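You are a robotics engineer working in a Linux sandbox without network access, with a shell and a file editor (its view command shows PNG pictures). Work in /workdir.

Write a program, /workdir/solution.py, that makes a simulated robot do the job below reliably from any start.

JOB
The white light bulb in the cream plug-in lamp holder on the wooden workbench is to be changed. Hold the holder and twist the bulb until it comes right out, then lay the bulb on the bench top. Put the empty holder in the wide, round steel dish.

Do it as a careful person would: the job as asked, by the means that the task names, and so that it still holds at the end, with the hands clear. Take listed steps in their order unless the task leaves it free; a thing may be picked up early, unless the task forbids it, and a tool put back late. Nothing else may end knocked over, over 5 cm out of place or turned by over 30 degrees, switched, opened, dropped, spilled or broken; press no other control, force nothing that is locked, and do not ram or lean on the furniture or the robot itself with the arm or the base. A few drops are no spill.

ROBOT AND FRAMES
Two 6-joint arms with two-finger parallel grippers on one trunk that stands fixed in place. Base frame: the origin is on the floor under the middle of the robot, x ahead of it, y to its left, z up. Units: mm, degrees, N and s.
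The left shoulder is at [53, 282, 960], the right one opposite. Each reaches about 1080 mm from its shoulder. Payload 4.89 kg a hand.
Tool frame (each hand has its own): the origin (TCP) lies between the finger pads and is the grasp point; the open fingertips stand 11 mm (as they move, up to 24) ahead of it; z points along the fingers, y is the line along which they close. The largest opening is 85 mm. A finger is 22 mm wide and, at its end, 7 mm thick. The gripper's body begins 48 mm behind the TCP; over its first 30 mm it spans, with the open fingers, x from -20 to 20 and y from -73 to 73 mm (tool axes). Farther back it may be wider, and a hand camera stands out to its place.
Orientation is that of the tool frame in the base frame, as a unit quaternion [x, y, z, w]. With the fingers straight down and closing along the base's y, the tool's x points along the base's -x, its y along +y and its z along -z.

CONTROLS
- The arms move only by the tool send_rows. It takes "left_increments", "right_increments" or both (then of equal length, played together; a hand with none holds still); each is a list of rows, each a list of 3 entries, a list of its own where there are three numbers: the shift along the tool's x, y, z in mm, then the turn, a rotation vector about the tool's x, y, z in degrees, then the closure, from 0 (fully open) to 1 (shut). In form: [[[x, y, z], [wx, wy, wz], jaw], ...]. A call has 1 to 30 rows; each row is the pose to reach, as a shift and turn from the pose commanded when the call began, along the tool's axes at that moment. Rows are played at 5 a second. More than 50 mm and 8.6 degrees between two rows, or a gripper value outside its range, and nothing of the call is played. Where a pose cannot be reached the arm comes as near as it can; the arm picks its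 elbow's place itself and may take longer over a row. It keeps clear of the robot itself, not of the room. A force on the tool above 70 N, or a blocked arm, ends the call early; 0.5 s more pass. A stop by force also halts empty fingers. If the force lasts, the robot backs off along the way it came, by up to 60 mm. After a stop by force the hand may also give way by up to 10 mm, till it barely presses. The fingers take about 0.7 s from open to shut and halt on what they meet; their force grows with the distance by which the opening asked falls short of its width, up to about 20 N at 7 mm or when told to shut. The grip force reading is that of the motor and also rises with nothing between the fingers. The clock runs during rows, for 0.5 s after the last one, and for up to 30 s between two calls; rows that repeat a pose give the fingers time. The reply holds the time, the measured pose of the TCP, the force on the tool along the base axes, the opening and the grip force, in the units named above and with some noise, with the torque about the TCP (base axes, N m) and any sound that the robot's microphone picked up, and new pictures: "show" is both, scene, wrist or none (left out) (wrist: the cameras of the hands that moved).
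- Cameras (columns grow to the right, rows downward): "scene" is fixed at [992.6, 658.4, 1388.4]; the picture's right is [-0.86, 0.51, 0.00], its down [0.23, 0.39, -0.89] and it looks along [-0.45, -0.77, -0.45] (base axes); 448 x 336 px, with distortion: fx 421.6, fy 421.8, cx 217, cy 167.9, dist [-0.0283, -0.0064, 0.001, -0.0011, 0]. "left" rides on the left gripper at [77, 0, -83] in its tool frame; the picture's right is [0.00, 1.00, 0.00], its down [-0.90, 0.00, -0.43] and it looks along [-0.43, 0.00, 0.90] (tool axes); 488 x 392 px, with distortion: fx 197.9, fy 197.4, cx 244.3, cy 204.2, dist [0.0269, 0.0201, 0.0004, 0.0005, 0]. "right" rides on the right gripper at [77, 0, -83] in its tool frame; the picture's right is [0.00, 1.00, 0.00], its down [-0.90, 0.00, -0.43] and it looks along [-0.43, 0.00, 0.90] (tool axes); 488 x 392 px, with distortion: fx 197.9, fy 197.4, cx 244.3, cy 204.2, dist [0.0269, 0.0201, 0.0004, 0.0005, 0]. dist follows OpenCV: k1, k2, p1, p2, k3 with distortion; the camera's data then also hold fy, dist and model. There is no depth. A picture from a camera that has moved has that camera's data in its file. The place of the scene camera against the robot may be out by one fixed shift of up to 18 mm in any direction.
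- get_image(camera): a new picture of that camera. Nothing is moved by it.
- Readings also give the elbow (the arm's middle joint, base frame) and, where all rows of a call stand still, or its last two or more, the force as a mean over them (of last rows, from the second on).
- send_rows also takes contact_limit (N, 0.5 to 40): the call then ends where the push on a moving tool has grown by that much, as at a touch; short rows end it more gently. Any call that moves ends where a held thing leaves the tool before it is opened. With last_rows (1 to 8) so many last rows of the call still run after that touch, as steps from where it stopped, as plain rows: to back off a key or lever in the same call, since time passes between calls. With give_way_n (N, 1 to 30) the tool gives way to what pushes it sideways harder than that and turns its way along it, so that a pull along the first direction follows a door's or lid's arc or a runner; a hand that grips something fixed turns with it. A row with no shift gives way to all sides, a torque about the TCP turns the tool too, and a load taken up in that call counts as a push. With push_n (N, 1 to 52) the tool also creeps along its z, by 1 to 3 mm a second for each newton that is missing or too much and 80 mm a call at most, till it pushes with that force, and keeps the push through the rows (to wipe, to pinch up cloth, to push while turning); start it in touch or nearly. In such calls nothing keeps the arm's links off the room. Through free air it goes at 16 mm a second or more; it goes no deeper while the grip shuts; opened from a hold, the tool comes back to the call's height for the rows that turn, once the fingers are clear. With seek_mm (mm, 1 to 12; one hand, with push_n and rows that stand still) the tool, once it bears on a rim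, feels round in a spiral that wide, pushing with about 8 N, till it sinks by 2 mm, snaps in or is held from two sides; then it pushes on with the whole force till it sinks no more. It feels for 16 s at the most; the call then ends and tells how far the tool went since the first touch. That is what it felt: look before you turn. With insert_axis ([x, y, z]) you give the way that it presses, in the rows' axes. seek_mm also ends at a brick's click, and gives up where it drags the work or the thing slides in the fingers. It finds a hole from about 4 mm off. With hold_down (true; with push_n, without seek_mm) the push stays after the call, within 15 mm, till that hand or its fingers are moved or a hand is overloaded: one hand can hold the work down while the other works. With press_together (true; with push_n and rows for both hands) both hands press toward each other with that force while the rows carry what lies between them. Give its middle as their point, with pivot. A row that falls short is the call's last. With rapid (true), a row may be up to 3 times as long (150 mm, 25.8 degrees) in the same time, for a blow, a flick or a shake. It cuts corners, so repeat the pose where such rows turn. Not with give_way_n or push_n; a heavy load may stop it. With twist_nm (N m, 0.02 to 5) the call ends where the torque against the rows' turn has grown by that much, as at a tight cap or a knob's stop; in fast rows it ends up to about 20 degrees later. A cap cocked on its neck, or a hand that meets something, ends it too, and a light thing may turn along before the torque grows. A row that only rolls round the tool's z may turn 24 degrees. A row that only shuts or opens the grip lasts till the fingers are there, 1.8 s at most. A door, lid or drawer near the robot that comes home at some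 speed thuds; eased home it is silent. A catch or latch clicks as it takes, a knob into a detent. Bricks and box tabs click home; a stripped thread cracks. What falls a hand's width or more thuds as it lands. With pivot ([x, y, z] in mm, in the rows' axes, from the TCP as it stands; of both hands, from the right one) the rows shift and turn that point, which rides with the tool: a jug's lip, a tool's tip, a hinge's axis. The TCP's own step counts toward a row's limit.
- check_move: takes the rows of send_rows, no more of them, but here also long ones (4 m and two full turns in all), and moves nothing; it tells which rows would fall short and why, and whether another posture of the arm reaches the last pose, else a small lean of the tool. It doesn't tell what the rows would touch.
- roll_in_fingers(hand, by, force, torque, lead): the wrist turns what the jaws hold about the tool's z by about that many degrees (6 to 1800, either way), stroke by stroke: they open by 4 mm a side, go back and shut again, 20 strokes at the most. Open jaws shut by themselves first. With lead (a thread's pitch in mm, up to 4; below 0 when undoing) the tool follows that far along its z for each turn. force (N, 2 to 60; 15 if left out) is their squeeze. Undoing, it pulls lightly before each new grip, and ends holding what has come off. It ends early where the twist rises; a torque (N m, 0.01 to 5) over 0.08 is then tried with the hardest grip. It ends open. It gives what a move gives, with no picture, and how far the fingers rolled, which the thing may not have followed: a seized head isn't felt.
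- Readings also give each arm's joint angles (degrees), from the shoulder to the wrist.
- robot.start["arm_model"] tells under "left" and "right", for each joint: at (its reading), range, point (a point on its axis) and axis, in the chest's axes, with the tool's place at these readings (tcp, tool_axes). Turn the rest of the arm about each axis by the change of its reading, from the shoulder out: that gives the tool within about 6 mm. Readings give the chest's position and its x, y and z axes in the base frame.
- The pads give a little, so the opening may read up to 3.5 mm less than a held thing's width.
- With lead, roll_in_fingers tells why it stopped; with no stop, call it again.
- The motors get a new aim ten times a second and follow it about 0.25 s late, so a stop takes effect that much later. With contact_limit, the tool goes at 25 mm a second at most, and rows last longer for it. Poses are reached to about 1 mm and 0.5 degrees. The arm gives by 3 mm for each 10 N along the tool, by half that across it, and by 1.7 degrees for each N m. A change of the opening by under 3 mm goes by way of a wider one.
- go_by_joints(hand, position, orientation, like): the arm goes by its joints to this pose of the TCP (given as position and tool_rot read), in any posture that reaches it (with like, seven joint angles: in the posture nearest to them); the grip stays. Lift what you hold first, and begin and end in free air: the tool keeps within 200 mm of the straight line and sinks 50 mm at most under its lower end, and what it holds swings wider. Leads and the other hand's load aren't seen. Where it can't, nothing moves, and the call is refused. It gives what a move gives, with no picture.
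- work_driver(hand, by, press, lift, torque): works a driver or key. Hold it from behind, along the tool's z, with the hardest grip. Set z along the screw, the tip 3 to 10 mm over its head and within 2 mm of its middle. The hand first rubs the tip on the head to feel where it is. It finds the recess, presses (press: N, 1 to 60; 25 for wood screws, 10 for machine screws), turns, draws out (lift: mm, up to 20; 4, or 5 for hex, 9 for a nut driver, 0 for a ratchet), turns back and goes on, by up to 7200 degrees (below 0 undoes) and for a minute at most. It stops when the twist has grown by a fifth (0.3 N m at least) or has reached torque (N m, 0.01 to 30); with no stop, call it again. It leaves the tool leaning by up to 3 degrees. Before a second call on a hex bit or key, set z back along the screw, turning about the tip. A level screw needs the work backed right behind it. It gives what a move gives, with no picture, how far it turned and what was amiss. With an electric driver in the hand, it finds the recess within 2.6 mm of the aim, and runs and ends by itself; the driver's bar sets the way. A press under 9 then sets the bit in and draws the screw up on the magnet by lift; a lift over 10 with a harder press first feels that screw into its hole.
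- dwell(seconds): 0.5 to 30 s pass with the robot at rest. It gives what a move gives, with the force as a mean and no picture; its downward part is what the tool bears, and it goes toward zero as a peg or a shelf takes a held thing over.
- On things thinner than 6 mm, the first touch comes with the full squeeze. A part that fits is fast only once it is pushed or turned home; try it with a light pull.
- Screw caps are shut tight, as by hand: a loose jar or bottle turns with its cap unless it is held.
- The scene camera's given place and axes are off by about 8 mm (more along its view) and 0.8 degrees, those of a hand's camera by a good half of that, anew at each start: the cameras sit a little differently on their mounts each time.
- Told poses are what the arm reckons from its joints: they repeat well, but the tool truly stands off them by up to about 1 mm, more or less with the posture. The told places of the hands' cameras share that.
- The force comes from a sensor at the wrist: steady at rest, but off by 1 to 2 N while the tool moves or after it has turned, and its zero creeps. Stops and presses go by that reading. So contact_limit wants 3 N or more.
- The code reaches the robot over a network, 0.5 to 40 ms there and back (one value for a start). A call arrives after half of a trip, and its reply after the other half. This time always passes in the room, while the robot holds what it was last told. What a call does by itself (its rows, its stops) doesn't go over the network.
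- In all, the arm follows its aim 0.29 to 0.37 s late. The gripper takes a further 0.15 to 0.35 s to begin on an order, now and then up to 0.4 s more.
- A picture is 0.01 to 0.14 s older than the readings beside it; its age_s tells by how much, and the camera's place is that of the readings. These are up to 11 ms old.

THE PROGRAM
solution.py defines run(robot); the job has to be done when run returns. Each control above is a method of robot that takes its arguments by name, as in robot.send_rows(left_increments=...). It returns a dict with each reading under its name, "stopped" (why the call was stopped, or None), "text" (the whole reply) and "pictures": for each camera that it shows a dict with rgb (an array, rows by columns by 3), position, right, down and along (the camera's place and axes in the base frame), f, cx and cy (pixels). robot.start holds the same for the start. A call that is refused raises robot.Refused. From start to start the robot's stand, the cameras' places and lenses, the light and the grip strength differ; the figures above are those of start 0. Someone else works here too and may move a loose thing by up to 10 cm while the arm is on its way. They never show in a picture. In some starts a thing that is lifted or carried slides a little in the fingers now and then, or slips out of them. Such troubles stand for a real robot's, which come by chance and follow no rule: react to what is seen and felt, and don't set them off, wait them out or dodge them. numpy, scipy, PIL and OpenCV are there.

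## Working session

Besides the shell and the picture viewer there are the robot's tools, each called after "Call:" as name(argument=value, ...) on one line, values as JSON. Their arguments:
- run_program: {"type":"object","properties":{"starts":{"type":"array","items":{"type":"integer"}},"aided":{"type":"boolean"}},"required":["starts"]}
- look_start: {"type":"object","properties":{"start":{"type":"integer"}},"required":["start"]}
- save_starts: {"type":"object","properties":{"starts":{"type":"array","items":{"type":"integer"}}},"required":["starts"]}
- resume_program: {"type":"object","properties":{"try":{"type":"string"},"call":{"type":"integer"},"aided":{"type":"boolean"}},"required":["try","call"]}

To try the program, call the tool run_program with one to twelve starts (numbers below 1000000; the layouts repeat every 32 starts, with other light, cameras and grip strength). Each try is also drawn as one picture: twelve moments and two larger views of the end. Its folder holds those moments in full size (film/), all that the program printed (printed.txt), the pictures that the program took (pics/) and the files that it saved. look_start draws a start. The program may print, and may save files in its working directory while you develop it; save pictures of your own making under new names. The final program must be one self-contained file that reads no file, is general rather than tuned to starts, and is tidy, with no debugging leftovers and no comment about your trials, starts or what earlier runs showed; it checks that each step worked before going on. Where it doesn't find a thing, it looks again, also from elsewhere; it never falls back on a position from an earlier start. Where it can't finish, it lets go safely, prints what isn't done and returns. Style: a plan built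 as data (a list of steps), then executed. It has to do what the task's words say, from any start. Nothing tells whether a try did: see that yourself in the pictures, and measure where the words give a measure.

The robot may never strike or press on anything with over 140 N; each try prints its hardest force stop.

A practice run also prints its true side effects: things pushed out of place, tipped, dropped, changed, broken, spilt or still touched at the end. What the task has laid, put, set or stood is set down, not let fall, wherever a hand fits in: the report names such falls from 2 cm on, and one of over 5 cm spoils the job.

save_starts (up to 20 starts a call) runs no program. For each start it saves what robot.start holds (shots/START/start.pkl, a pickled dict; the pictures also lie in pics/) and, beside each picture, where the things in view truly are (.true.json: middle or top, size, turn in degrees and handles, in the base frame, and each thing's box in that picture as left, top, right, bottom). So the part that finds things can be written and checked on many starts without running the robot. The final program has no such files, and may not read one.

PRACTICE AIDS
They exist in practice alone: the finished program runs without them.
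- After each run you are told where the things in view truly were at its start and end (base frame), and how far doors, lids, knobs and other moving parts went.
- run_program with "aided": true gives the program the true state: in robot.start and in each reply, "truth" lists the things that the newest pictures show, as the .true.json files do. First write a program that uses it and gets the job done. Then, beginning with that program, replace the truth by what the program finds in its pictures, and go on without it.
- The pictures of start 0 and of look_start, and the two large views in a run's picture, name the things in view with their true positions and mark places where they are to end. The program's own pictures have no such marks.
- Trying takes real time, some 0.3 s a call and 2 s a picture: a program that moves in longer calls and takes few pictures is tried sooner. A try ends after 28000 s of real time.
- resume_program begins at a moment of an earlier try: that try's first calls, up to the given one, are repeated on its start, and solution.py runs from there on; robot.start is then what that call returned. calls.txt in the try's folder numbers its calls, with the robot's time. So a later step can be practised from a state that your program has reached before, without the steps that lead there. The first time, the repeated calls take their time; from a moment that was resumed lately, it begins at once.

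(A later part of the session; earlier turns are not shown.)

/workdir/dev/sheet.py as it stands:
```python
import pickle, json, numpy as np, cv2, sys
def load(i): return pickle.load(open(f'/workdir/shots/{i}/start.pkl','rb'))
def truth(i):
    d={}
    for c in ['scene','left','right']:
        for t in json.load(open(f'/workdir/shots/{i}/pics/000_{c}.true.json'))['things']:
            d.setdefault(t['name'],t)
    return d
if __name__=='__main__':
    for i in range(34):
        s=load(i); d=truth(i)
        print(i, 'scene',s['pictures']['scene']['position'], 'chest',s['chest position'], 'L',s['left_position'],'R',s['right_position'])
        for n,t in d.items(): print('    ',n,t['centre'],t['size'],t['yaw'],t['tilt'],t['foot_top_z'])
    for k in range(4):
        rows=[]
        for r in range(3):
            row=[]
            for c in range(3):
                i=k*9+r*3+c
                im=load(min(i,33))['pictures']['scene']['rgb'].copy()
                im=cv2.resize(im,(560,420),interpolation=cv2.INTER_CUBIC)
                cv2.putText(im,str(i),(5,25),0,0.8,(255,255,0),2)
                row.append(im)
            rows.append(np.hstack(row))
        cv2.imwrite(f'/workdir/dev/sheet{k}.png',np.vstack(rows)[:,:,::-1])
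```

View /workdir/dev/z.png

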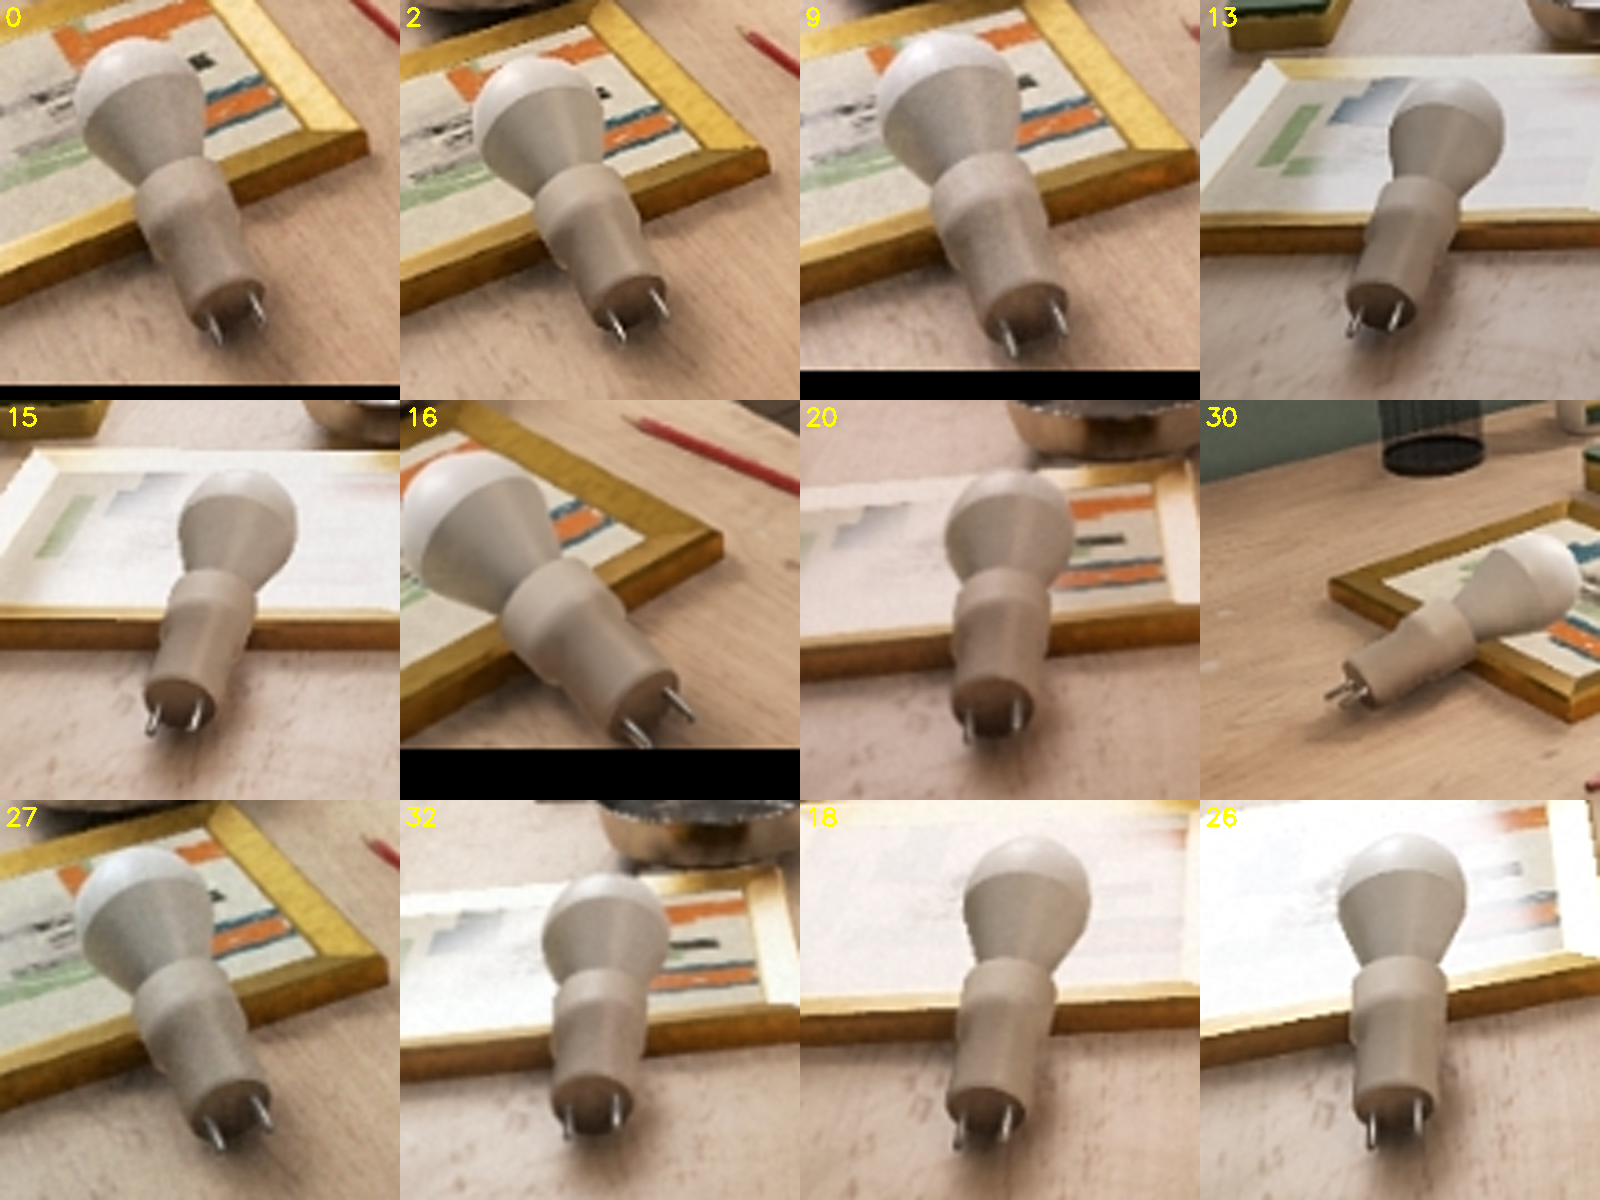

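```bash
cd /workdir && cat > dev/kin.py <<'E'
import numpy as np
from scipy.spatial.transform import Rotation as Rot
def unit(v):
    v=np.asarray(v,float); return v/np.linalg.norm(v)
def rot(axis,deg):
    x,y,z=axis; a=np.radians(deg); c,s=np.cos(a),np.sin(a); t=1-c
    return np.array([[c+x*x*t,x*y*t-z*s,x*z*t+y*s],[x*y*t+z*s,c+y*y*t,y*z*t-x*s],[x*z*t-y*s,y*z*t+x*s,c+z*z*t]])
def cross(a,b):
    return np.array([a[1]*b[2]-a[2]*b[1],a[2]*b[0]-a[0]*b[2],a[0]*b[1]-a[1]*b[0]])
def angle_about(axis,a,b):
    return np.degrees(np.arctan2(axis@cross(a,b),a@b-(a@axis)*(b@axis)))
def frame(z,y):
    z=unit(z); y=unit(np.asarray(y,float)-z*(z@y)); return np.column_stack([cross(y,z),y,z])
class Kin:
    USED=[0,1,3,4,5,6]
    def __init__(s,m,chest):
        u=s.USED
        s.q0=np.array(m['at'])[u]; s.lim=np.array(m['range'])[u]
        s.P=np.array(m['point'])[u]+chest; s.A=np.array([unit(m['axis'][i]) for i in u])
        s.tcp=np.array(m['tcp'])+chest; T=np.array(m['tool_axes']).T
        s.R0=frame(T[:,2],T[:,1])
        s.W=s.P[4]+s.A[4]*((s.P[5]-s.P[4])@s.A[4])
        s.Wt=s.R0.T@(s.W-s.tcp)
    def fk(s,q):
        R=np.eye(3); t=np.zeros(3); pts=[]
        for p,a,d in zip(s.P,s.A,np.asarray(q)-s.q0):
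            pts.append(R@p+t); r=rot(a,d); t=t+R@(p-r@p); R=R@r
        return R@s.tcp+t,R@s.R0,pts
    def ik(s,p,R):
        P,A=s.P,s.A; n0=A[1]; out=[]
        W=p+R@s.Wt; v=W-P[0]; d=(s.W-P[0])@n0; h=np.hypot(v[0],v[1])
        if h<=abs(d): return out
        b=angle_about(A[0],n0,v); e=np.degrees(np.arccos(d/h))
        M=R@s.R0.T; a6=M@A[5]
        flat=lambda x:x-n0*(x@n0)
        u,f=flat(P[2]-P[1]),flat(P[3]-P[2]); lu,lf=np.linalg.norm(u),np.linalg.norm(f)
        for d0 in (b+e,b-e):
            r0=rot(A[0],d0); Wl=r0.T@v+P[0]; a6l=r0.T@a6
            c=cross(n0,a6l); nc=np.linalg.norm(c)
            if nc<1e-6: continue
            for sg in (1,-1):
                a5=sg*c/nc
                tot=angle_about(n0,A[4],a5); rt=rot(n0,tot)
                g=flat(Wl-rt@(s.W-P[3])-P[1]); L=np.linalg.norm(g)
                ce=(L*L-lu*lu-lf*lf)/(2*lu*lf)
                if abs(ce)>1: continue
                d2=np.degrees(np.arccos(ce))-angle_about(n0,u,f)
                d1=angle_about(n0,u+rot(n0,d2)@f,g)
                d4=angle_about(A[4],A[5],rt.T@a6l)
                r5=(r0@rt@rot(A[4],d4)).T@M
                d5=angle_about(A[5],A[4],r5@A[4])
                q=s.q0+[d0,d1,d2*(A[2]@n0),(tot-d1-d2)*(A[3]@n0),d4,d5]
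                mid=s.lim.mean(1); q=(q-mid+180)%360-180+mid
                if np.all(q>=s.lim[:,0]) and np.all(q<=s.lim[:,1]): out.append(q)
        return out
E
cat > dev/k1.py <<'E'
import sys; sys.path.insert(0,'dev')
from sheet import *; from kin import *
np.set_printoptions(precision=1,suppress=True)
s=load(0); K={h:Kin(s['arm_model'][h],np.array(s['chest position'])) for h in ('left','right')}
for h in K:
    k=K[h]; rng=np.random.default_rng(0); err=[]
    for i in range(200):
        q=rng.uniform(k.lim[:,0],k.lim[:,1]); p,R,_=k.fk(q); S=k.ik(p,R)
        err.append(min([np.abs(x-q).max() for x in S]+[999]))
    print(h,np.percentile(err,[50,90,99]),k.Wt)
# lamp pick: axis toward bulb
ax=unit([0,-np.cos(np.radians(13)),np.sin(np.radians(13))])
for h in K:
  for X in (873,923,973,1020,1070):
    print(h,X)
    for lean in (-13,0,15,30,45):   # tool z leaning toward the bulb (about x)
        row=[]
        for roll in (0,10,20,30,40,50,60):
            z=rot([1,0,0],-lean)@np.array([0,0,-1.]); y=np.array([1.,0,0])
            r=rot(ax,roll); z,y=r@z,r@y
            S=K[h].ik(np.array([X,125,905.]),frame(z,y))+K[h].ik(np.array([X,125,905.]),frame(z,-y))
            S=[q for q in S if abs(q[0])<100]
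            row.append('%4.0f/%4.0f'%(max([q[2] for q in S if q[4]>0]+[-1]),max([q[2] for q in S if q[4]<0]+[-1])))
        print('   lean',lean,*row, np.round(z,2))
print('dish')
for h in K:
  for X in (830,880,930,1000):
    row=[]
    for tilt in (0,15,30,45,60):
        d=unit(np.array([X,-200,0])-K[h].P[0]*[1,1,0]); z=d*np.sin(np.radians(tilt))+np.array([0,0,-1])*np.cos(np.radians(tilt))
        S=[q for q in K[h].ik(np.array([X,-200,905.]),frame(z,cross([0,0,1],d))) if abs(q[0])<100]
        row.append('%4.0f'%max([q[2] for q in S]+[-1]))
    print(h,X,*row)
E
python3 dev/k1.py
```

```text
left [0.  0.1 0.5] [  -0.     0.  -242.1]
right [0.  0.1 0.5] [  -0.1    0.  -242.1]
left 873
   lean -13   25/  -1   43/  -1   55/  -1   64/  -1   70/  -1   73/  -1   75/  26 [ 0.8  0.3 -0.5]
   lean 0   36/  -1   51/  -1   62/  -1   71/  -1   77/  -1   80/  34   81/  48 [ 0.8  0.1 -0.5]
   lean 15   45/  -1   58/  -1   69/  -1   76/  -1   82/  31   85/  48   86/  60 [ 0.9 -0.1 -0.5]
   lean 30   51/  -1   63/  -1   73/  -1   79/  14   84/  40   87/  55   88/  66 [ 0.8 -0.4 -0.4]
   lean 45   56/  -1   66/  -1   74/  -1   79/  20   83/  42   84/  56   84/  66 [ 0.7 -0.6 -0.3]
left 923
   lean -13   -1/  -1   20/  -1   39/  -1   50/  -1   58/  -1   62/  -1   64/  -1 [ 0.8  0.3 -0.5]
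   lean 0   -1/  -1   33/  -1   48/  -1   58/  -1   65/  -1   70/  -1   71/  29 [ 0.8  0.1 -0.5]
   lean 15   21/  -1   43/  -1   56/  -1   65/  -1   71/  -1   75/  29   76/  46 [ 0.9 -0.1 -0.5]
   lean 30   32/  -1   49/  -1   60/  -1   68/  -1   73/   8   76/  38   77/  52 [ 0.8 -0.4 -0.4]
   lean 45   39/  -1   52/  -1   61/  -1   68/  -1   72/  12   73/  39   73/  53 [ 0.7 -0.6 -0.3]
left 973
   lean -13   -1/  -1   -1/  -1    7/  -1   32/  -1   42/  -1   48/  -1   50/  -1 [ 0.8  0.3 -0.5]
   lean 0   -1/  -1   -1/  -1   28/  -1   43/  -1   52/  -1   57/  -1   59/  -1 [ 0.8  0.1 -0.5]
   lean 15   -1/  -1   16/  -1   39/  -1   51/  -1   59/  -1   63/  -1   65/  24 [ 0.9 -0.1 -0.5]
   lean 30   -1/  -1   28/  -1   44/  -1   54/  -1   61/  -1   64/  -1   65/  34 [ 0.8 -0.4 -0.4]
   lean 45   -1/  -1   33/  -1   46/  -1   54/  -1   59/  -1   61/  -1   61/  34 [ 0.7 -0.6 -0.3]
left 1020
   lean -13   -1/  -1   -1/  -1   -1/  -1   -1/  -1   19/  -1   30/  -1   33/  -1 [ 0.8  0.3 -0.5]
   lean 0   -1/  -1   -1/  -1   -1/  -1   20/  -1   35/  -1   42/  -1   45/  -1 [ 0.8  0.1 -0.5]
   lean 15   -1/  -1   -1/  -1    6/  -1   33/  -1   44/  -1   50/  -1   52/  -1 [ 0.9 -0.1 -0.5]
   lean 30   -1/  -1   -1/  -1   21/  -1   38/  -1   46/  -1   51/  -1   52/  -1 [ 0.8 -0.4 -0.4]
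   lean 45   -1/  -1   -1/  -1   24/  -1   37/  -1   43/  -1   46/  -1   46/  -1 [ 0.7 -0.6 -0.3]
left 1070
   lean -13   -1/  -1   -1/  -1   -1/  -1   -1/  -1   -1/  -1   -1/  -1   -1/  -1 [ 0.8  0.3 -0.5]
   lean 0   -1/  -1   -1/  -1   -1/  -1   -1/  -1   -1/  -1   16/  -1   22/  -1 [ 0.8  0.1 -0.5]
   lean 15   -1/  -1   -1/  -1   -1/  -1   -1/  -1   18/  -1   30/  -1   33/  -1 [ 0.9 -0.1 -0.5]
   lean 30   -1/  -1   -1/  -1   -1/  -1   -1/  -1   23/  -1   31/  -1   34/  -1 [ 0.8 -0.4 -0.4]
   lean 45   -1/  -1   -1/  -1   -1/  -1   -1/  -1   15/  -1   22/  -1   22/  -1 [ 0.7 -0.6 -0.3]
right 873
   lean -13   -1/  -1   -1/  -1   28/  -1   41/  -1   50/  -1   55/  -1   58/  -1 [ 0.8  0.3 -0.5]
   lean 0   -1/  -1   -1/  -1   -1/  -1   31/  -1   42/  -1   49/  -1   53/  -1 [ 0.8  0.1 -0.5]
   lean 15   -1/  -1   -1/  -1   -1/  -1   -1/  -1   28/  -1   37/  -1   41/  -1 [ 0.9 -0.1 -0.5]
   lean 30   -1/  -1   -1/  -1   -1/  -1   -1/  -1   -1/  -1   12/  -1   18/  -1 [ 0.8 -0.4 -0.4]
   lean 45   -1/  -1   -1/  -1   -1/  -1   -1/  -1   -1/  -1   -1/  -1   -1/  -1 [ 0.7 -0.6 -0.3]
right 923
   lean -13   -1/  -1   -1/  -1   -1/  -1   18/  -1   33/  -1   41/  -1   45/  -1 [ 0.8  0.3 -0.5]
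   lean 0   -1/  -1   -1/  -1   -1/  -1   -1/  -1   22/  -1   33/  -1   38/  -1 [ 0.8  0.1 -0.5]
   lean 15   -1/  -1   -1/  -1   -1/  -1   -1/  -1   -1/  -1   11/  -1   20/  -1 [ 0.9 -0.1 -0.5]
   lean 30   -1/  -1   -1/  -1   -1/  -1   -1/  -1   -1/  -1   -1/  -1   -1/  -1 [ 0.8 -0.4 -0.4]
   lean 45   -1/  -1   -1/  -1   -1/  -1   -1/  -1   -1/  -1   -1/  -1   -1/  -1 [ 0.7 -0.6 -0.3]
right 973
   lean -13   -1/  -1   -1/  -1   -1/  -1   -1/  -1   -1/  -1   17/  -1   25/  -1 [ 0.8  0.3 -0.5]
   lean 0   -1/  -1   -1/  -1   -1/  -1   -1/  -1   -1/  -1   -1/  -1   11/  -1 [ 0.8  0.1 -0.5]
   lean 15   -1/  -1   -1/  -1   -1/  -1   -1/  -1   -1/  -1   -1/  -1   -1/  -1 [ 0.9 -0.1 -0.5]
   lean 30   -1/  -1   -1/  -1   -1/  -1   -1/  -1   -1/  -1   -1/  -1   -1/  -1 [ 0.8 -0.4 -0.4]
   lean 45   -1/  -1   -1/  -1   -1/  -1   -1/  -1   -1/  -1   -1/  -1   -1/  -1 [ 0.7 -0.6 -0.3]
right 1020
   lean -13   -1/  -1   -1/  -1   -1/  -1   -1/  -1   -1/  -1   -1/  -1   -1/  -1 [ 0.8  0.3 -0.5]
   lean 0   -1/  -1   -1/  -1   -1/  -1   -1/  -1   -1/  -1   -1/  -1   -1/  -1 [ 0.8  0.1 -0.5]
   lean 15   -1/  -1   -1/  -1   -1/  -1   -1/  -1   -1/  -1   -1/  -1   -1/  -1 [ 0.9 -0.1 -0.5]
   lean 30   -1/  -1   -1/  -1   -1/  -1   -1/  -1   -1/  -1   -1/  -1   -1/  -1 [ 0.8 -0.4 -0.4]
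   lean 45   -1/  -1   -1/  -1   -1/  -1   -1/  -1   -1/  -1   -1/  -1   -1/  -1 [ 0.7 -0.6 -0.3]
right 1070
   lean -13   -1/  -1   -1/  -1   -1/  -1   -1/  -1   -1/  -1   -1/  -1   -1/  -1 [ 0.8  0.3 -0.5]
   lean 0   -1/  -1   -1/  -1   -1/  -1   -1/  -1   -1/  -1   -1/  -1   -1/  -1 [ 0.8  0.1 -0.5]
   lean 15   -1/  -1   -1/  -1   -1/  -1   -1/  -1   -1/  -1   -1/  -1   -1/  -1 [ 0.9 -0.1 -0.5]
   lean 30   -1/  -1   -1/  -1   -1/  -1   -1/  -1   -1/  -1   -1/  -1   -1/  -1 [ 0.8 -0.4 -0.4]
   lean 45   -1/  -1   -1/  -1   -1/  -1   -1/  -1   -1/  -1   -1/  -1   -1/  -1 [ 0.7 -0.6 -0.3]
dish
left 830   -1   -1   36   51   57
left 880   -1   -1   -1   36   44
left 930   -1   -1   -1   -1   25
left 1000   -1   -1   -1   -1   -1
right 830   58   75   88   96  100
right 880   42   63   77   87   91
right 930   16   49   66   76   80
right 1000   -1   14   45   58   64
```

```bash
cd /workdir && cat > dev/base.py <<'E'

class Rig:
    def __init__(s,robot):
        s.robot=robot; s.last=dict(robot.start); s.jaw={'left':0.,'right':0.}
    def pose(s,h):
        return np.array(s.last[h+'_position'],float),Rot.from_quat(s.last[h+'_tool_rot']).as_matrix()
    def take(s,r):
        s.last.update(r); return r
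    def move(s,h,p=None,R=None,jaw=None,step=35,turn=7,**kw):
        p0,R0=s.pose(h); p=p0 if p is None else np.asarray(p,float); R=R0 if R is None else R
        if jaw is not None: s.jaw[h]=jaw
        d=R0.T@(p-p0); w=np.degrees(Rot.from_matrix(R0.T@R).as_rotvec())
        n=max(1,int(np.ceil(max(np.linalg.norm(d)/step,np.linalg.norm(w)/turn))))
        m=min(n,29)
        rows=[[list(d*k/n),list(w*k/n),s.jaw[h]] for k in range(1,m+1)]
        r=s.take(s.robot.send_rows(**{h+'_increments':rows+[rows[-1]]},**kw))
        if m<n and not r['stopped']: return s.move(h,p,R,None,step,turn,**kw)
        p1,R1=s.pose(h)
        print(h,'->',p.round(1),'err',(p1-p).round(1),round(np.degrees(Rot.from_matrix(R1.T@R).magnitude()),1),r['stopped'],'w',r.get(h+'_gripper_width'),'F',r.get(h+'_wrist_force'),'q',r.get(h+'_joint angles'))
        return r
    def pic(s,c):
        r=s.robot.get_image(camera=c); s.take(r); return r['pictures'][c]
def tilted(fwd,yaw=0):
    return rot([0,0,1],yaw)@rot([0,1,0],-fwd)@np.diag([-1.,1,-1])
E
cat > dev/e1.py <<'E'
def run(robot):
    g=Rig(robot)
    print(robot.start.keys())
    X=[t for t in robot.start['truth'] if 'holder' in t['name']][0]['centre'][0]
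    g.move('left',[780,200,1220],tilted(15)); g.pic('left')
    g.move('right',[780,-150,1220],tilted(15)); p=g.pic('right')
    print(g.last['text'])
    print(g.last['truth'])
    g.move('right',[600,-300,1220],tilted(0))
    g.move('left',[X+20,110,1060],tilted(20)); g.pic('left')
    g.move('left',[X+10,110,1000],tilted(20)); g.pic('left')
    g.move('left',[X-10,170,1000],tilted(20,-60)); g.pic('left')
    g.move('left',[X-60,110,960],tilted(60,0)); g.pic('left')
    print(g.last['truth'])
    g.move('left',[700,300,1150],tilted(0))
    g.move('right',[X-20,-200,1060],tilted(15)); g.pic('right')
    for j in (0.2,0.35,0.5,0.8,1):
        g.move('right',jaw=j); g.pic('right')
E
cat dev/kin.py dev/base.py dev/e1.py > solution.py
```

```text
(no output)
```

Call:
run_program(starts=[0], aided=true)

```text
start 0: the program ran to its end; ended at 31 s after 26 calls; force stops 0; side effects: none; picture: runs/004_start0/film.png
truly, at the start (base frame, mm): plug-in lamp holder middle [873.0, 133.0, 901.0], turned 56.0 degrees; steel parts dish middle [830.0, -200.0, 901.0], turned 0.0 degrees; order card middle [743.0, -350.0, 880.0], turned -96.0 degrees; pencil middle [723.0, 30.0, 884.0], turned -82.0 degrees
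truly, at the end (base frame, mm): plug-in lamp holder middle [873.0, 133.0, 901.0], turned 56.0 degrees; steel parts dish middle [830.0, -200.0, 901.0], turned 0.0 degrees; order card middle [743.0, -350.0, 880.0], turned -96.0 degrees; small glazed picture middle [908.0, -10.0, 887.0], turned -86.0 degrees; sponge middle [1058.0, -190.0, 896.0]; ink pad middle [898.0, -380.0, 888.0], turned 0.0 degrees; light bulb middle [874.0, 60.0, 918.0], turned 56.0 degrees; pencil middle [723.0, 30.0, 884.0], turned -82.0 degrees; bare pine moulding middle [913.0, 350.0, 888.0], turned 90.0 degrees; glass cleaner trigger middle [1195.0, -216.0, 1105.0], turned to -0.0 degrees (shut 0.0, open 20.0); rubber stamp middle [898.0, -510.0, 919.0], turned -85.0 degrees; order card middle [768.0, -510.0, 880.0], turned -86.0 degrees; glass cleaner middle [1208.0, -250.0, 1015.0], turned -70.0 degrees; pen pot middle [1218.0, -90.0, 929.0], turned -90.0 degrees; parcel scale tare button middle [1052.0, -525.0, 899.0], slid to -0.0 (shut 0.0, open 2.0); parcel scale middle [1138.0, -470.0, 889.0], turned -90.0 degrees
truly, parts that move: glass cleaner trigger turns from 0 (shut) to 20 (open) degrees: -0 at the start, -0 to -0 on the way, -0 at the end; parcel scale tare button slides from 0 (shut) to 2 (open) mm: -0 at the start, -0 to -0 on the way, -0 at the end
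1.9, 118.4, 94.3, 12.3]
left -> [ 863.  170. 1000.] err [-0.3  0.   0.3] 0.1 None w 85.1 F [3.2, 1.3, -0.2] q [3.4, 42.2, 0.0, 57.5, 111.2, 73.6, -54.9]
left -> [813. 110. 960.] err [-0.3  0.2  0.1] 0.3 None w 85.1 F [0.5, 0.3, -0.3] q [17.3, 42.0, 0.0, 93.5, 194.4, 104.9, 9.1]
[{'name': 'plug-in lamp holder', 'centre': [873.0, 133.0, 901.0], 'size': [42.0, 42.0, 81.0], 'yaw': 56.0, 'tilt': 77, 'foot_top_z': [868.0, 934.0]}, {'name': 'steel parts dish', 'centre': [830.0, -200.0, 901.0], 'size': [150.0, 146.0, 42.0], 'yaw': 0.0, 'tilt': 0, 'foot_top_z': [880.0, 922.0]}, {'name': 'light bulb', 'centre': [874.0, 60.0, 918.0], 'size': [60.0, 60.0, 99.0], 'yaw': 56.0, 'tilt': 77, 'foot_top_z': [873.0, 963.0]}, {'name': 'pencil', 'centre': [723.0, 30.0, 884.0], 'size': [172.0, 8.0, 8.0], 'yaw': -82.0, 'tilt': 0, 'foot_top_z': [880.0, 888.0]}, {'name': 'small glazed picture', 'centre': [908.0, -10.0, 887.0], 'size': [200.0, 250.0, 15.0], 'yaw': -86.0, 'tilt': 0, 'foot_top_z': [880.0, 895.0]}, {'name': 'bare pine moulding', 'centre': [913.0, 350.0, 888.0], 'size': [70.0, 420.0, 16.0], 'yaw': 90.0, 'tilt': 0, 'foot_top_z': [880.0, 896.0]}, {'name': 'order card', 'centre': [743.0, -350.0, 880.0], 'size': [127.0, 76.0, 0.0], 'yaw': -96.0, 'tilt': 0, 'foot_top_z': [880.0, 880.0]}, {'name': 'sponge', 'centre': [1058.0, -190.0, 896.0], 'corners': [[1080.0, -141.0, 883.0], [1021.0, -151.0, 883.0], [1036.0, -239.0, 897.0], [1095.0, -229.0, 883.0]], 'top_z': 912.0}, {'name': 'order card', 'centre': [768.0, -510.0, 880.0], 'size': [127.0, 76.0, 0.0], 'yaw': -86.0, 'tilt': 0, 'foot_top_z': [880.0, 880.0]}]
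left -> [ 700.  300. 1150.] err [ 0.6 -0.7  1.4] 0.3 None w 85.1 F [-0.7, -0.4, 0.2] q [-1.1, 20.5, 0.0, 64.3, 84.6, 90.2, -1.2]
right -> [ 853. -200. 1060.] err [-0.3 -0.4 -1.1] 0.5 None w 85.1 F [0.0, -0.2, 0.4] q [6.6, 38.4, 0.0, 55.2, 108.1, 91.8, 6.2]
right -> [ 852.7 -200.4 1058.9] err [-0.1 -0.1  0.2] 0.1 None w 68.4 F [0.1, -0.2, 0.0] q [6.6, 38.4, 0.0, 55.3, 108.2, 91.8, 6.2]
right -> [ 852.6 -200.5 1059.1] err [0. 0. 0.] 0.0 None w 55.2 F [0.0, -0.1, 0.2] q [6.6, 38.4, 0.0, 55.3, 108.2, 91.8, 6.2]
right -> [ 852.6 -200.5 1059.1] err [0. 0. 0.] 0.0 None w 42.5 F [0.3, 0.0, 0.2] q [6.6, 38.4, 0.0, 55.3, 108.2, 91.8, 6.2]
right -> [ 852.6 -200.5 1059.1] err [0. 0. 0.] 0.0 None w 17.2 F [0.1, -0.1, 0.2] q [6.6, 38.4, 0.0, 55.3, 108.2, 91.8, 6.2]
right -> [ 852.6 -200.5 1059.1] err [0. 0. 0.] 0.0 None w 0.0 F [0.2, 0.0, 0.2] q [6.6, 38.4, 0.0, 55.3, 108.2, 91.8, 6.2]
```

```bash
cd /workdir && ls runs/004_start0 runs/004_start0/pics && head -c 2500 runs/004_start0/printed.txt; cat runs/004_start0/calls.txt | head -8; cat > dev/mont.py <<'E'
import sys,cv2,numpy as np
out=sys.argv[1]; cols=int(sys.argv[2]); sc=float(sys.argv[3]); fs=sys.argv[4:]
T=[]
for f in fs:
    im=cv2.imread(f); im=cv2.resize(im,(int(488*sc),int(392*sc)),interpolation=cv2.INTER_CUBIC)
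    cv2.putText(im,f.split('/')[-1][:-4],(5,18),0,0.55,(0,255,255),1); T.append(im)
while len(T)%cols: T.append(T[0]*0)
cv2.imwrite(out,np.vstack([np.hstack(T[k:k+cols]) for k in range(0,len(T),cols)]))
E
python3 dev/mont.py dev/m.png 3 1.3 $(ls runs/004_start0/pics/*.png | grep -v 000_ | head -6)
```

```text
runs/004_start0:
calls.txt
film
film.png
pics
printed.txt
solution.py

runs/004_start0/pics:
000_left.json
000_left.png
000_right.json
000_right.png
000_scene.json
000_scene.png
002_left.json
002_left.png
005_right.json
005_right.png
008_left.json
008_left.png
011_left.json
011_left.png
013_left.json
013_left.png
016_left.json
016_left.png
020_right.json
020_right.png
022_right.json
022_right.png
024_right.json
024_right.png
026_right.json
026_right.png
029_right.json
029_right.png
031_right.json
031_right.png
dict_keys(['stopped', 'text', 'time_s', 'left_position', 'left_tool_rot', 'left_wrist_force', 'left_torque', 'left_gripper_width', 'left_gripper_force', 'left_joint angles', 'left_elbow', 'right_position', 'right_tool_rot', 'right_wrist_force', 'right_torque', 'right_gripper_width', 'right_gripper_force', 'right_joint angles', 'right_elbow', 'chest position', 'chest axes', 'truth', 'pictures', 'arm_model'])
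left -> [ 780.  200. 1220.] err [-0.3 -0.5 -0.5] 0.2 None w 85.1 F [-0.6, 0.7, -0.3] q [7.4, 28.6, 0.0, 47.4, 90.7, 91.9, 7.2]
right -> [ 780. -150. 1220.] err [-0.2 -0.2 -0.5] 0.3 None w 85.1 F [0.0, -0.1, -0.3] q [11.4, 31.8, 0.0, 42.4, 88.8, 92.9, 11.2]
taken
[{'name': 'plug-in lamp holder', 'centre': [873.0, 133.0, 901.0], 'size': [42.0, 42.0, 81.0], 'yaw': 56.0, 'tilt': 77, 'foot_top_z': [868.0, 934.0]}, {'name': 'steel parts dish', 'centre': [830.0, -200.0, 901.0], 'size': [150.0, 146.0, 42.0], 'yaw': 0.0, 'tilt': 0, 'foot_top_z': [880.0, 922.0]}, {'name': 'light bulb', 'centre': [874.0, 60.0, 918.0], 'size': [60.0, 60.0, 99.0], 'yaw': 56.0, 'tilt': 77, 'foot_top_z': [873.0, 963.0]}, {'name': 'pencil', 'centre': [723.0, 30.0, 884.0], 'size': [172.0, 8.0, 8.0], 'yaw': -82.0, 'tilt': 0, 'foot_top_z': [880.0, 888.0]}, {'name': 'small glazed picture', 'centre': [908.0, -10.0, 887.0], 'size': [200.0, 250.0, 15.0], 'yaw': -86.0, 'tilt': 0, 'foot_top_z': [880.0, 895.0]}, {'name': 'bare pine moulding', 'centre': [913.0, 350.0, 888.0], 'size': [70.0, 420.0, 16.0], 'yaw': 90.0, 'tilt': 0, 'foot_top_z': [880.0, 896.0]}, {'name': 'order card', 'centre': [743.0, -350.0, 880.0], 'size': [127.0, 76.0, 0.0], 'yaw': -96.0, 'tilt': 0, 'foot_top_z': [880.0, 880.0]}, {'name': 'sponge', 'centre': [1058.0, -190.0, 896.0], 'corners': [[1080.0, -141.0, 883.0], [1021.0, -151.0, 883.0], [1036.0, -239.0, 897.0], [1095.0, -229.0, 883.0]], 'top_z': 912.0}, {'name': 'ink pad', 'centre': [898.0, -380.0, 888.0], 'size': [110.0, 144.0, 16.0], 'yaw': 0.0, 'tilt': 0, 'foot_top_z': [880.0, 896.0]}, {'name': 'glass cleaner trigger', 'centre': [1195.0, -216.0, 1105.0], 'handles': [[1193.0, -209.0, 1100.0]], 'moves': 'turns', 'axis': [-0.94, -0.34, 0.0], 'pivot': [1197.0, -219.0, 1128.0], 'now': -0.0, 'shut_open':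 [0.0, 20.0]}, {'name': 'sanding block', 'centre': [798.0, 510.0, 895.0], 'size': [110.0, 62.0, 30.0], 'yaw': -20.0, 'tilt': 0, 'foot_top_z': [880.0, 910.0]}]
right -> [ 600. -300. 1220.] err [0.4 0.  0.5] 0.4 None w 85.1 F [0.0, 0.5, -0.2] q [-1.5, 7.1, 0.0, 71.1, 78.4, 90.0,1 2.7 s send_rows
2 2.8 s get_image
3 5.5 s send_rows
4 5.5 s get_image
5 7.8 s send_rows
6 10.1 s send_rows
7 10.2 s get_image
8 11.5 s send_rows
```

View /workdir/dev/m.png

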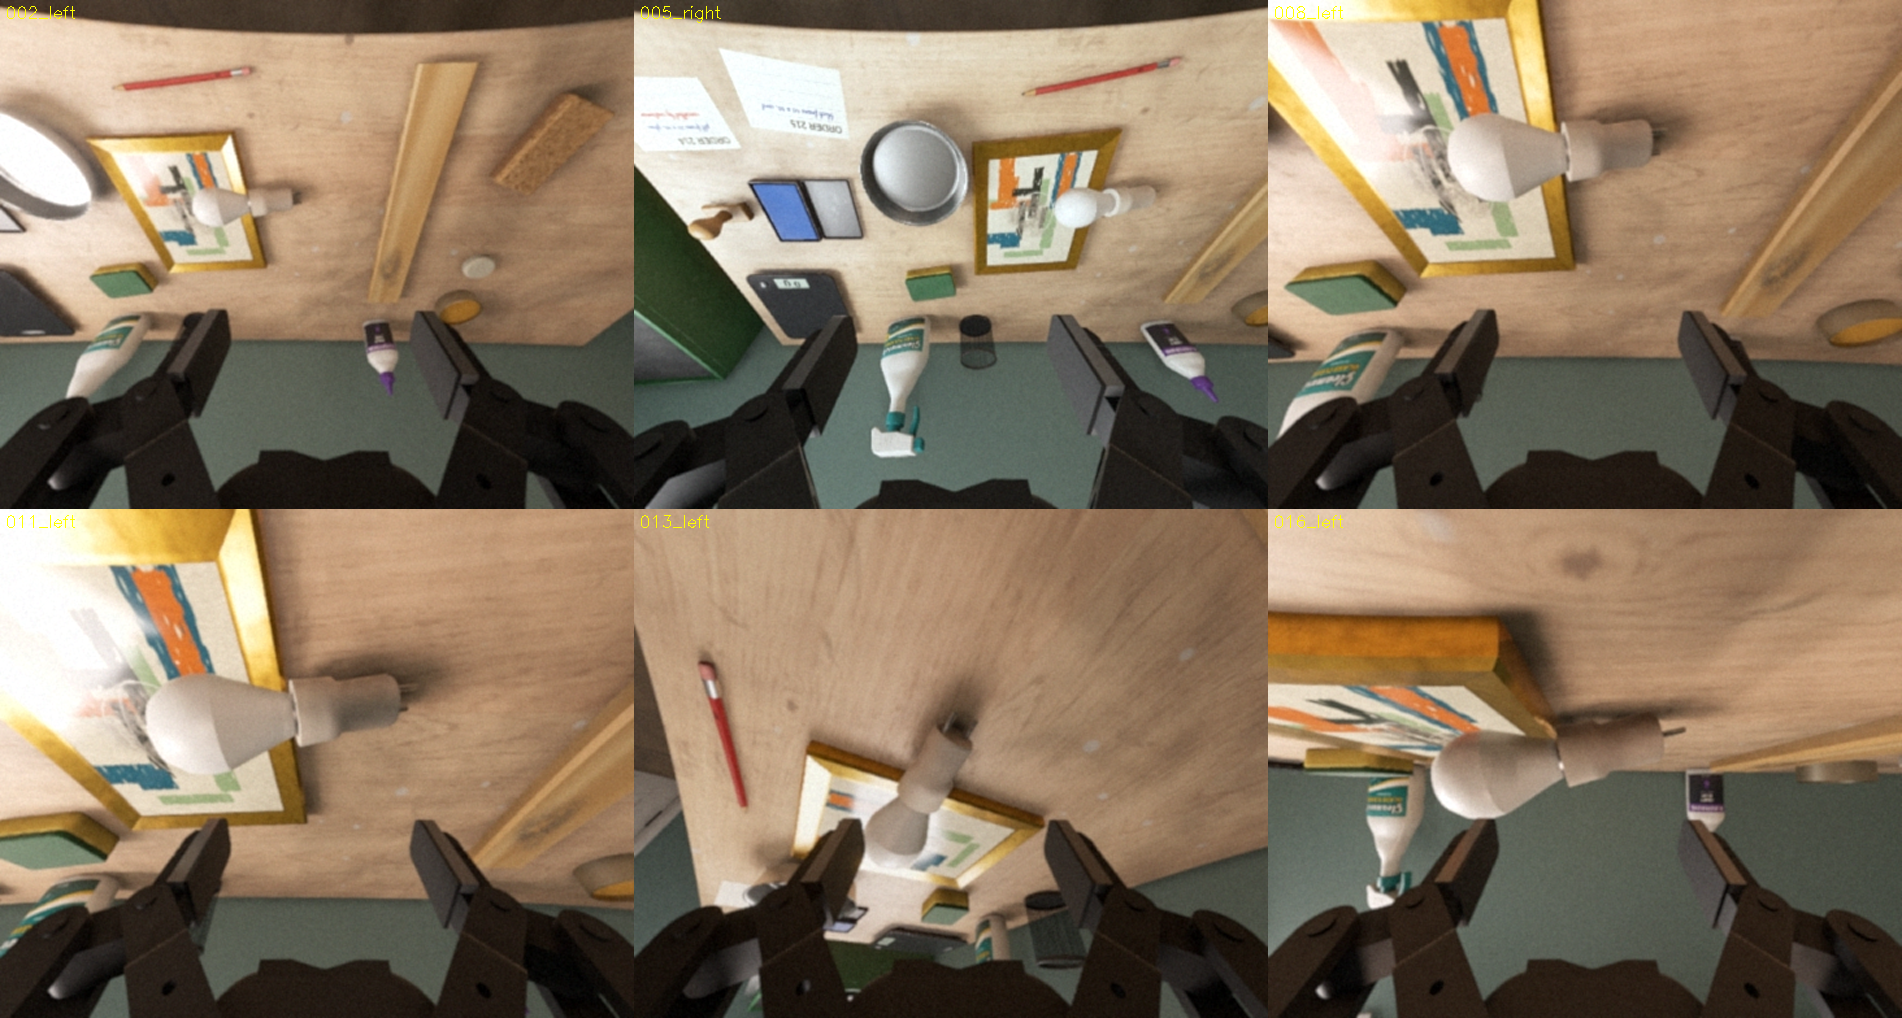

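```bash
cd /workdir && cat > dev/cam.py <<'E'
import json,cv2,numpy as np
def loadpic(f):
    d=json.load(open(f[:-4]+'.json')); d={k:(np.array(v) if isinstance(v,list) else v) for k,v in d.items()}
    d['rgb']=cv2.imread(f)[:,:,::-1].copy(); return d
def project(c,P):
    Q=(np.asarray(P,float)-c['position'])@np.array([c['right'],c['down'],c['along']]).T
    x=Q[...,0]/Q[...,2]; y=Q[...,1]/Q[...,2]; k1,k2,p1,p2,k3=c['dist']; r=x*x+y*y
    g=1+r*(k1+r*(k2+r*k3))
    return np.stack([c['cx']+c['f']*(x*g+2*p1*x*y+p2*(r+2*x*x)),c['cy']+c['fy']*(y*g+p1*(r+2*y*y)+2*p2*x*y)],-1)
E
cat > dev/p1.py <<'E'
import sys; sys.path.insert(0,'dev')
from cam import *; from kin import *
H=np.array([873,133,901.]); ax=unit([1,-73,17]); T=[]
for n in ['008_left','011_left','016_left']:
    c=loadpic(f'runs/004_start0/pics/{n}.png')
    side=unit(cross(ax,H+ax*40-c['position']))
    s,t=np.meshgrid(np.arange(-55,135,1/8),np.arange(-36,36,1/8))
    uv=project(c,H+s[...,None]*ax+t[...,None]*side).astype('f4')
    im=cv2.remap(c['rgb'],uv[...,0],uv[...,1],cv2.INTER_CUBIC)
    for k in range(-50,131,10):
        x=int((k+55)*8); cv2.line(im,(x,0),(x,20),(0,0,255),1); cv2.putText(im,str(k),(x,35),0,0.5,(0,0,255),1)
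        for r in range(-30,31,10): cv2.circle(im,(x,int((r+36)*8)),1,(0,0,255),-1)
    T.append(im)
cv2.imwrite('dev/m.png',np.vstack(T)[:,:,::-1])
E
python3 dev/p1.py
```

```text
(no output)
```

View /workdir/dev/m.png

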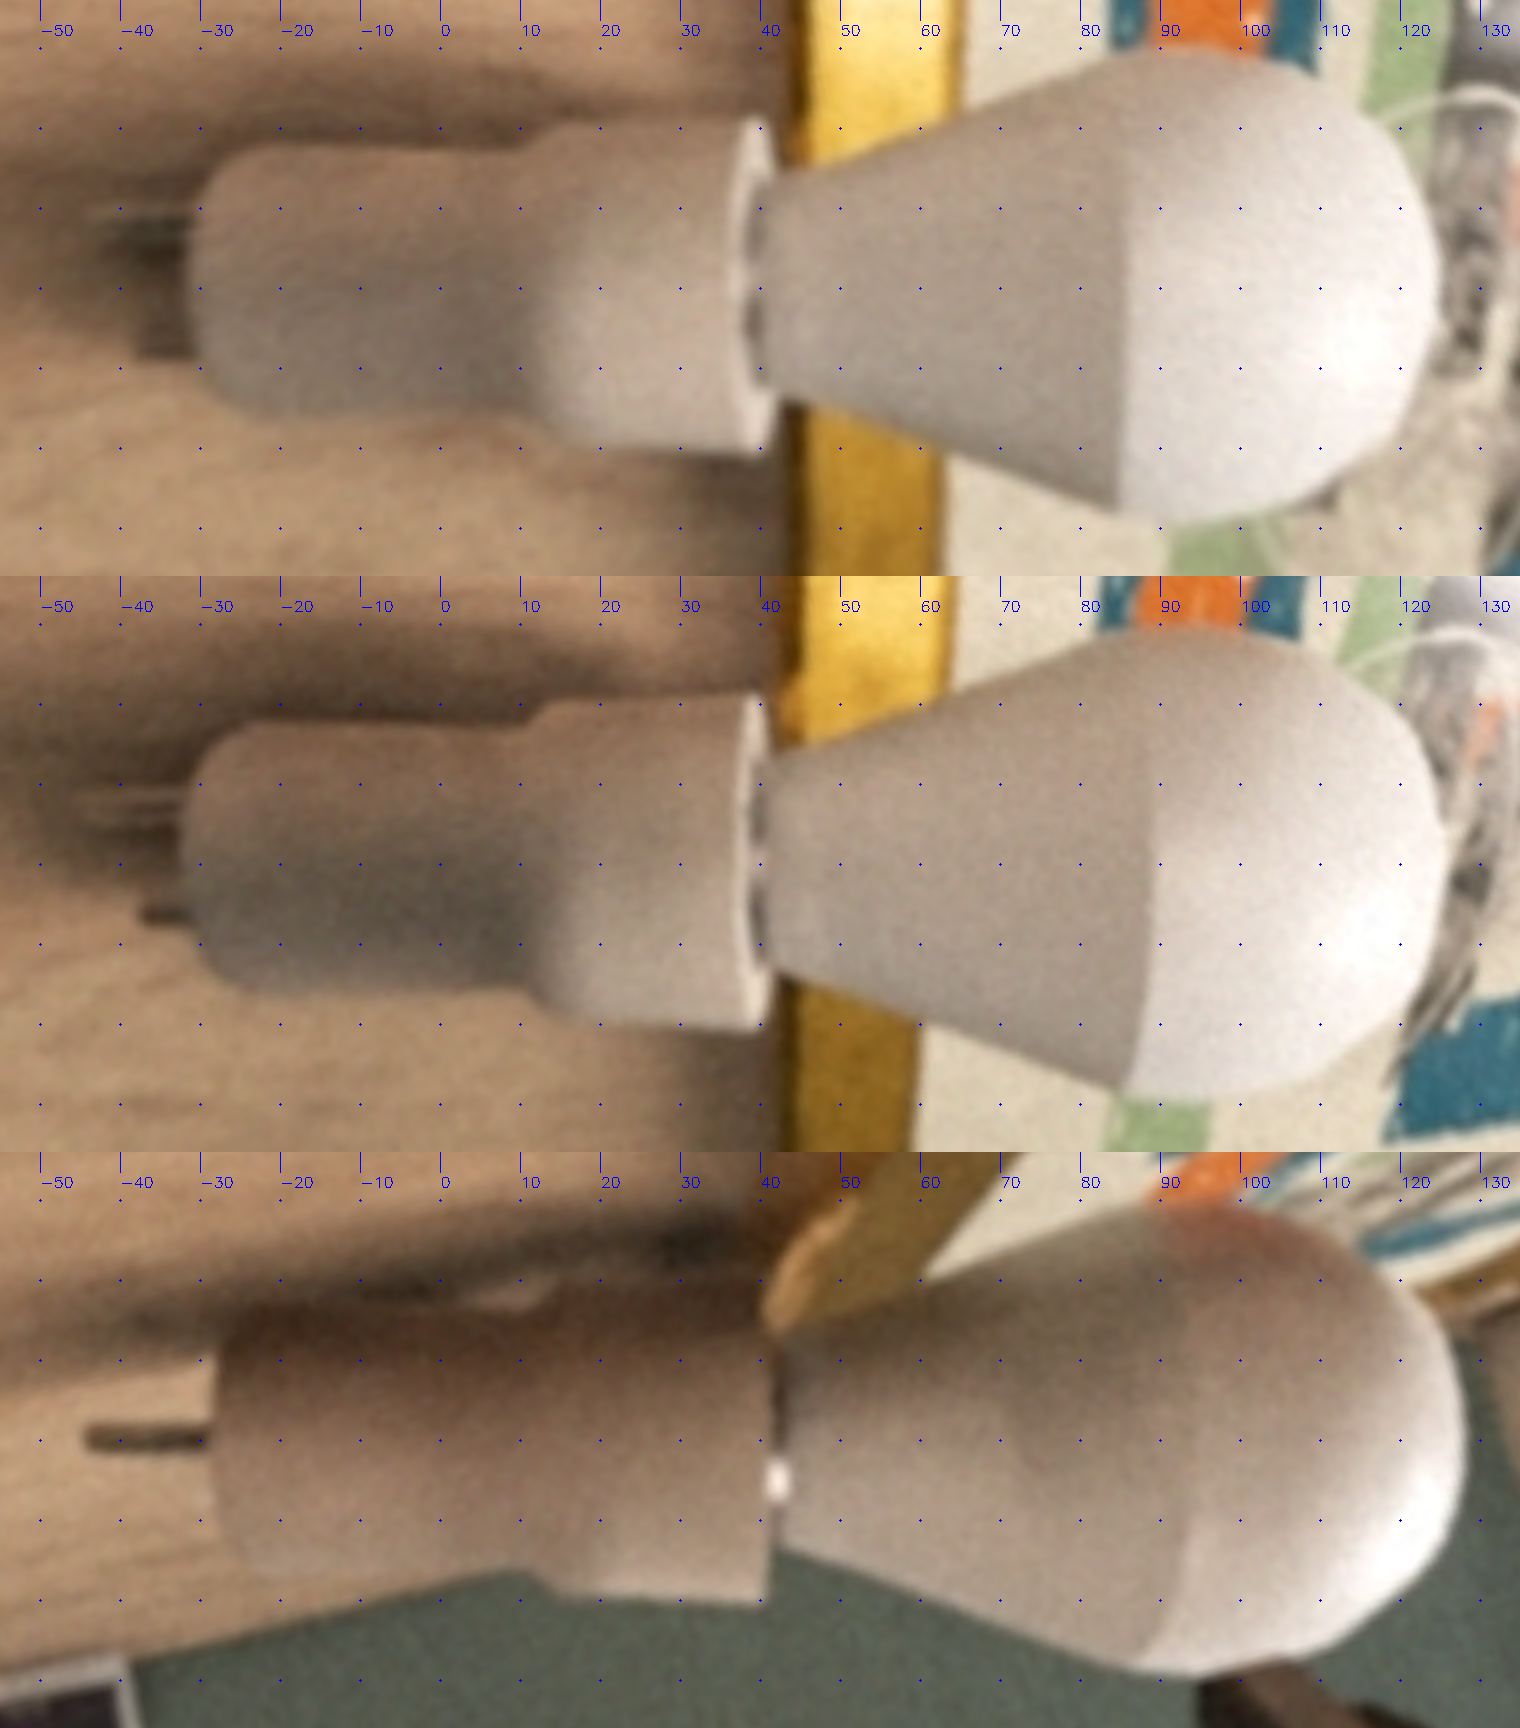

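```bash
cd /workdir && cat > dev/e2.py <<'E'
def tr(g,n):
    return [np.array(t['centre']) for t in g.last['truth'] if n in t['name']][0]
def run(robot):
    g=Rig(robot)
    g.move('left',[780,200,1220],tilted(15)); g.pic('left')
    H=tr(g,'holder'); B=tr(g,'light bulb'); a=unit(B-H); X=H[0]
    roll=20
    z=rot(a,roll)@np.array([0,0,-1.]); R=frame(z,cross(z,a))   # camera on the bulb side
    G=H-8*a; P=G-z*10
    g.move('left',P-z*110,R,jaw=0.3); g.pic('left')
    print(tr(g,'holder'),tr(g,'light bulb'))
    g.move('left',P-z*20)
    g.move('left',P,contact_limit=6); g.pic('left')
    r=g.move('left',jaw=1); print(r['text'])
    g.move('left',g.pose('left')[0]+[0,0,40],step=15); g.pic('left')
    H=tr(g,'holder'); B=tr(g,'light bulb'); p,R=g.pose('left'); aL=R.T@unit(B-H); HL=R.T@(H-p); print('in hand',aL,HL)
    # work pose
    a=rot([0,0,1],-20)@np.array([0,-np.cos(np.radians(25)),np.sin(np.radians(25))])
    z=rot(a,30)@unit(cross(a,cross(a,[0,0,1.])))
    Ra=frame(z,cross(z,a)); Rl=frame(unit(cross(aL,[0,1,0])),[0,1,0])
    Rw=Ra@Rl.T
    g.move('left',[X-70,210,950],Rw,step=20); g.pic('left')
    H=tr(g,'holder'); B=tr(g,'light bulb'); a=unit(B-H); C=H+95*a; print('a',a,C)
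    RR=frame(-a,cross(-a,[0,0,1.]))
    g.move('right',C+a*120,RR); g.pic('right'); g.pic('scene')
    g.move('right',C+a*40); g.pic('right')
    g.move('right',C-a*0,contact_limit=6); g.pic('right'); g.pic('left')
    r=g.move('right',jaw=1); print(r['text'])
    for k in range(3):
        r=g.take(robot.roll_in_fingers(hand='right',by=-720,force=20,lead=-3.6)); print(r['text']); g.pic('left'); g.pic('scene')
        print(tr(g,'holder'),tr(g,'light bulb'))
        if r['right_gripper_width']<62: break
E
cat dev/kin.py dev/base.py dev/e2.py > solution.py
```

```text
(no output)
```

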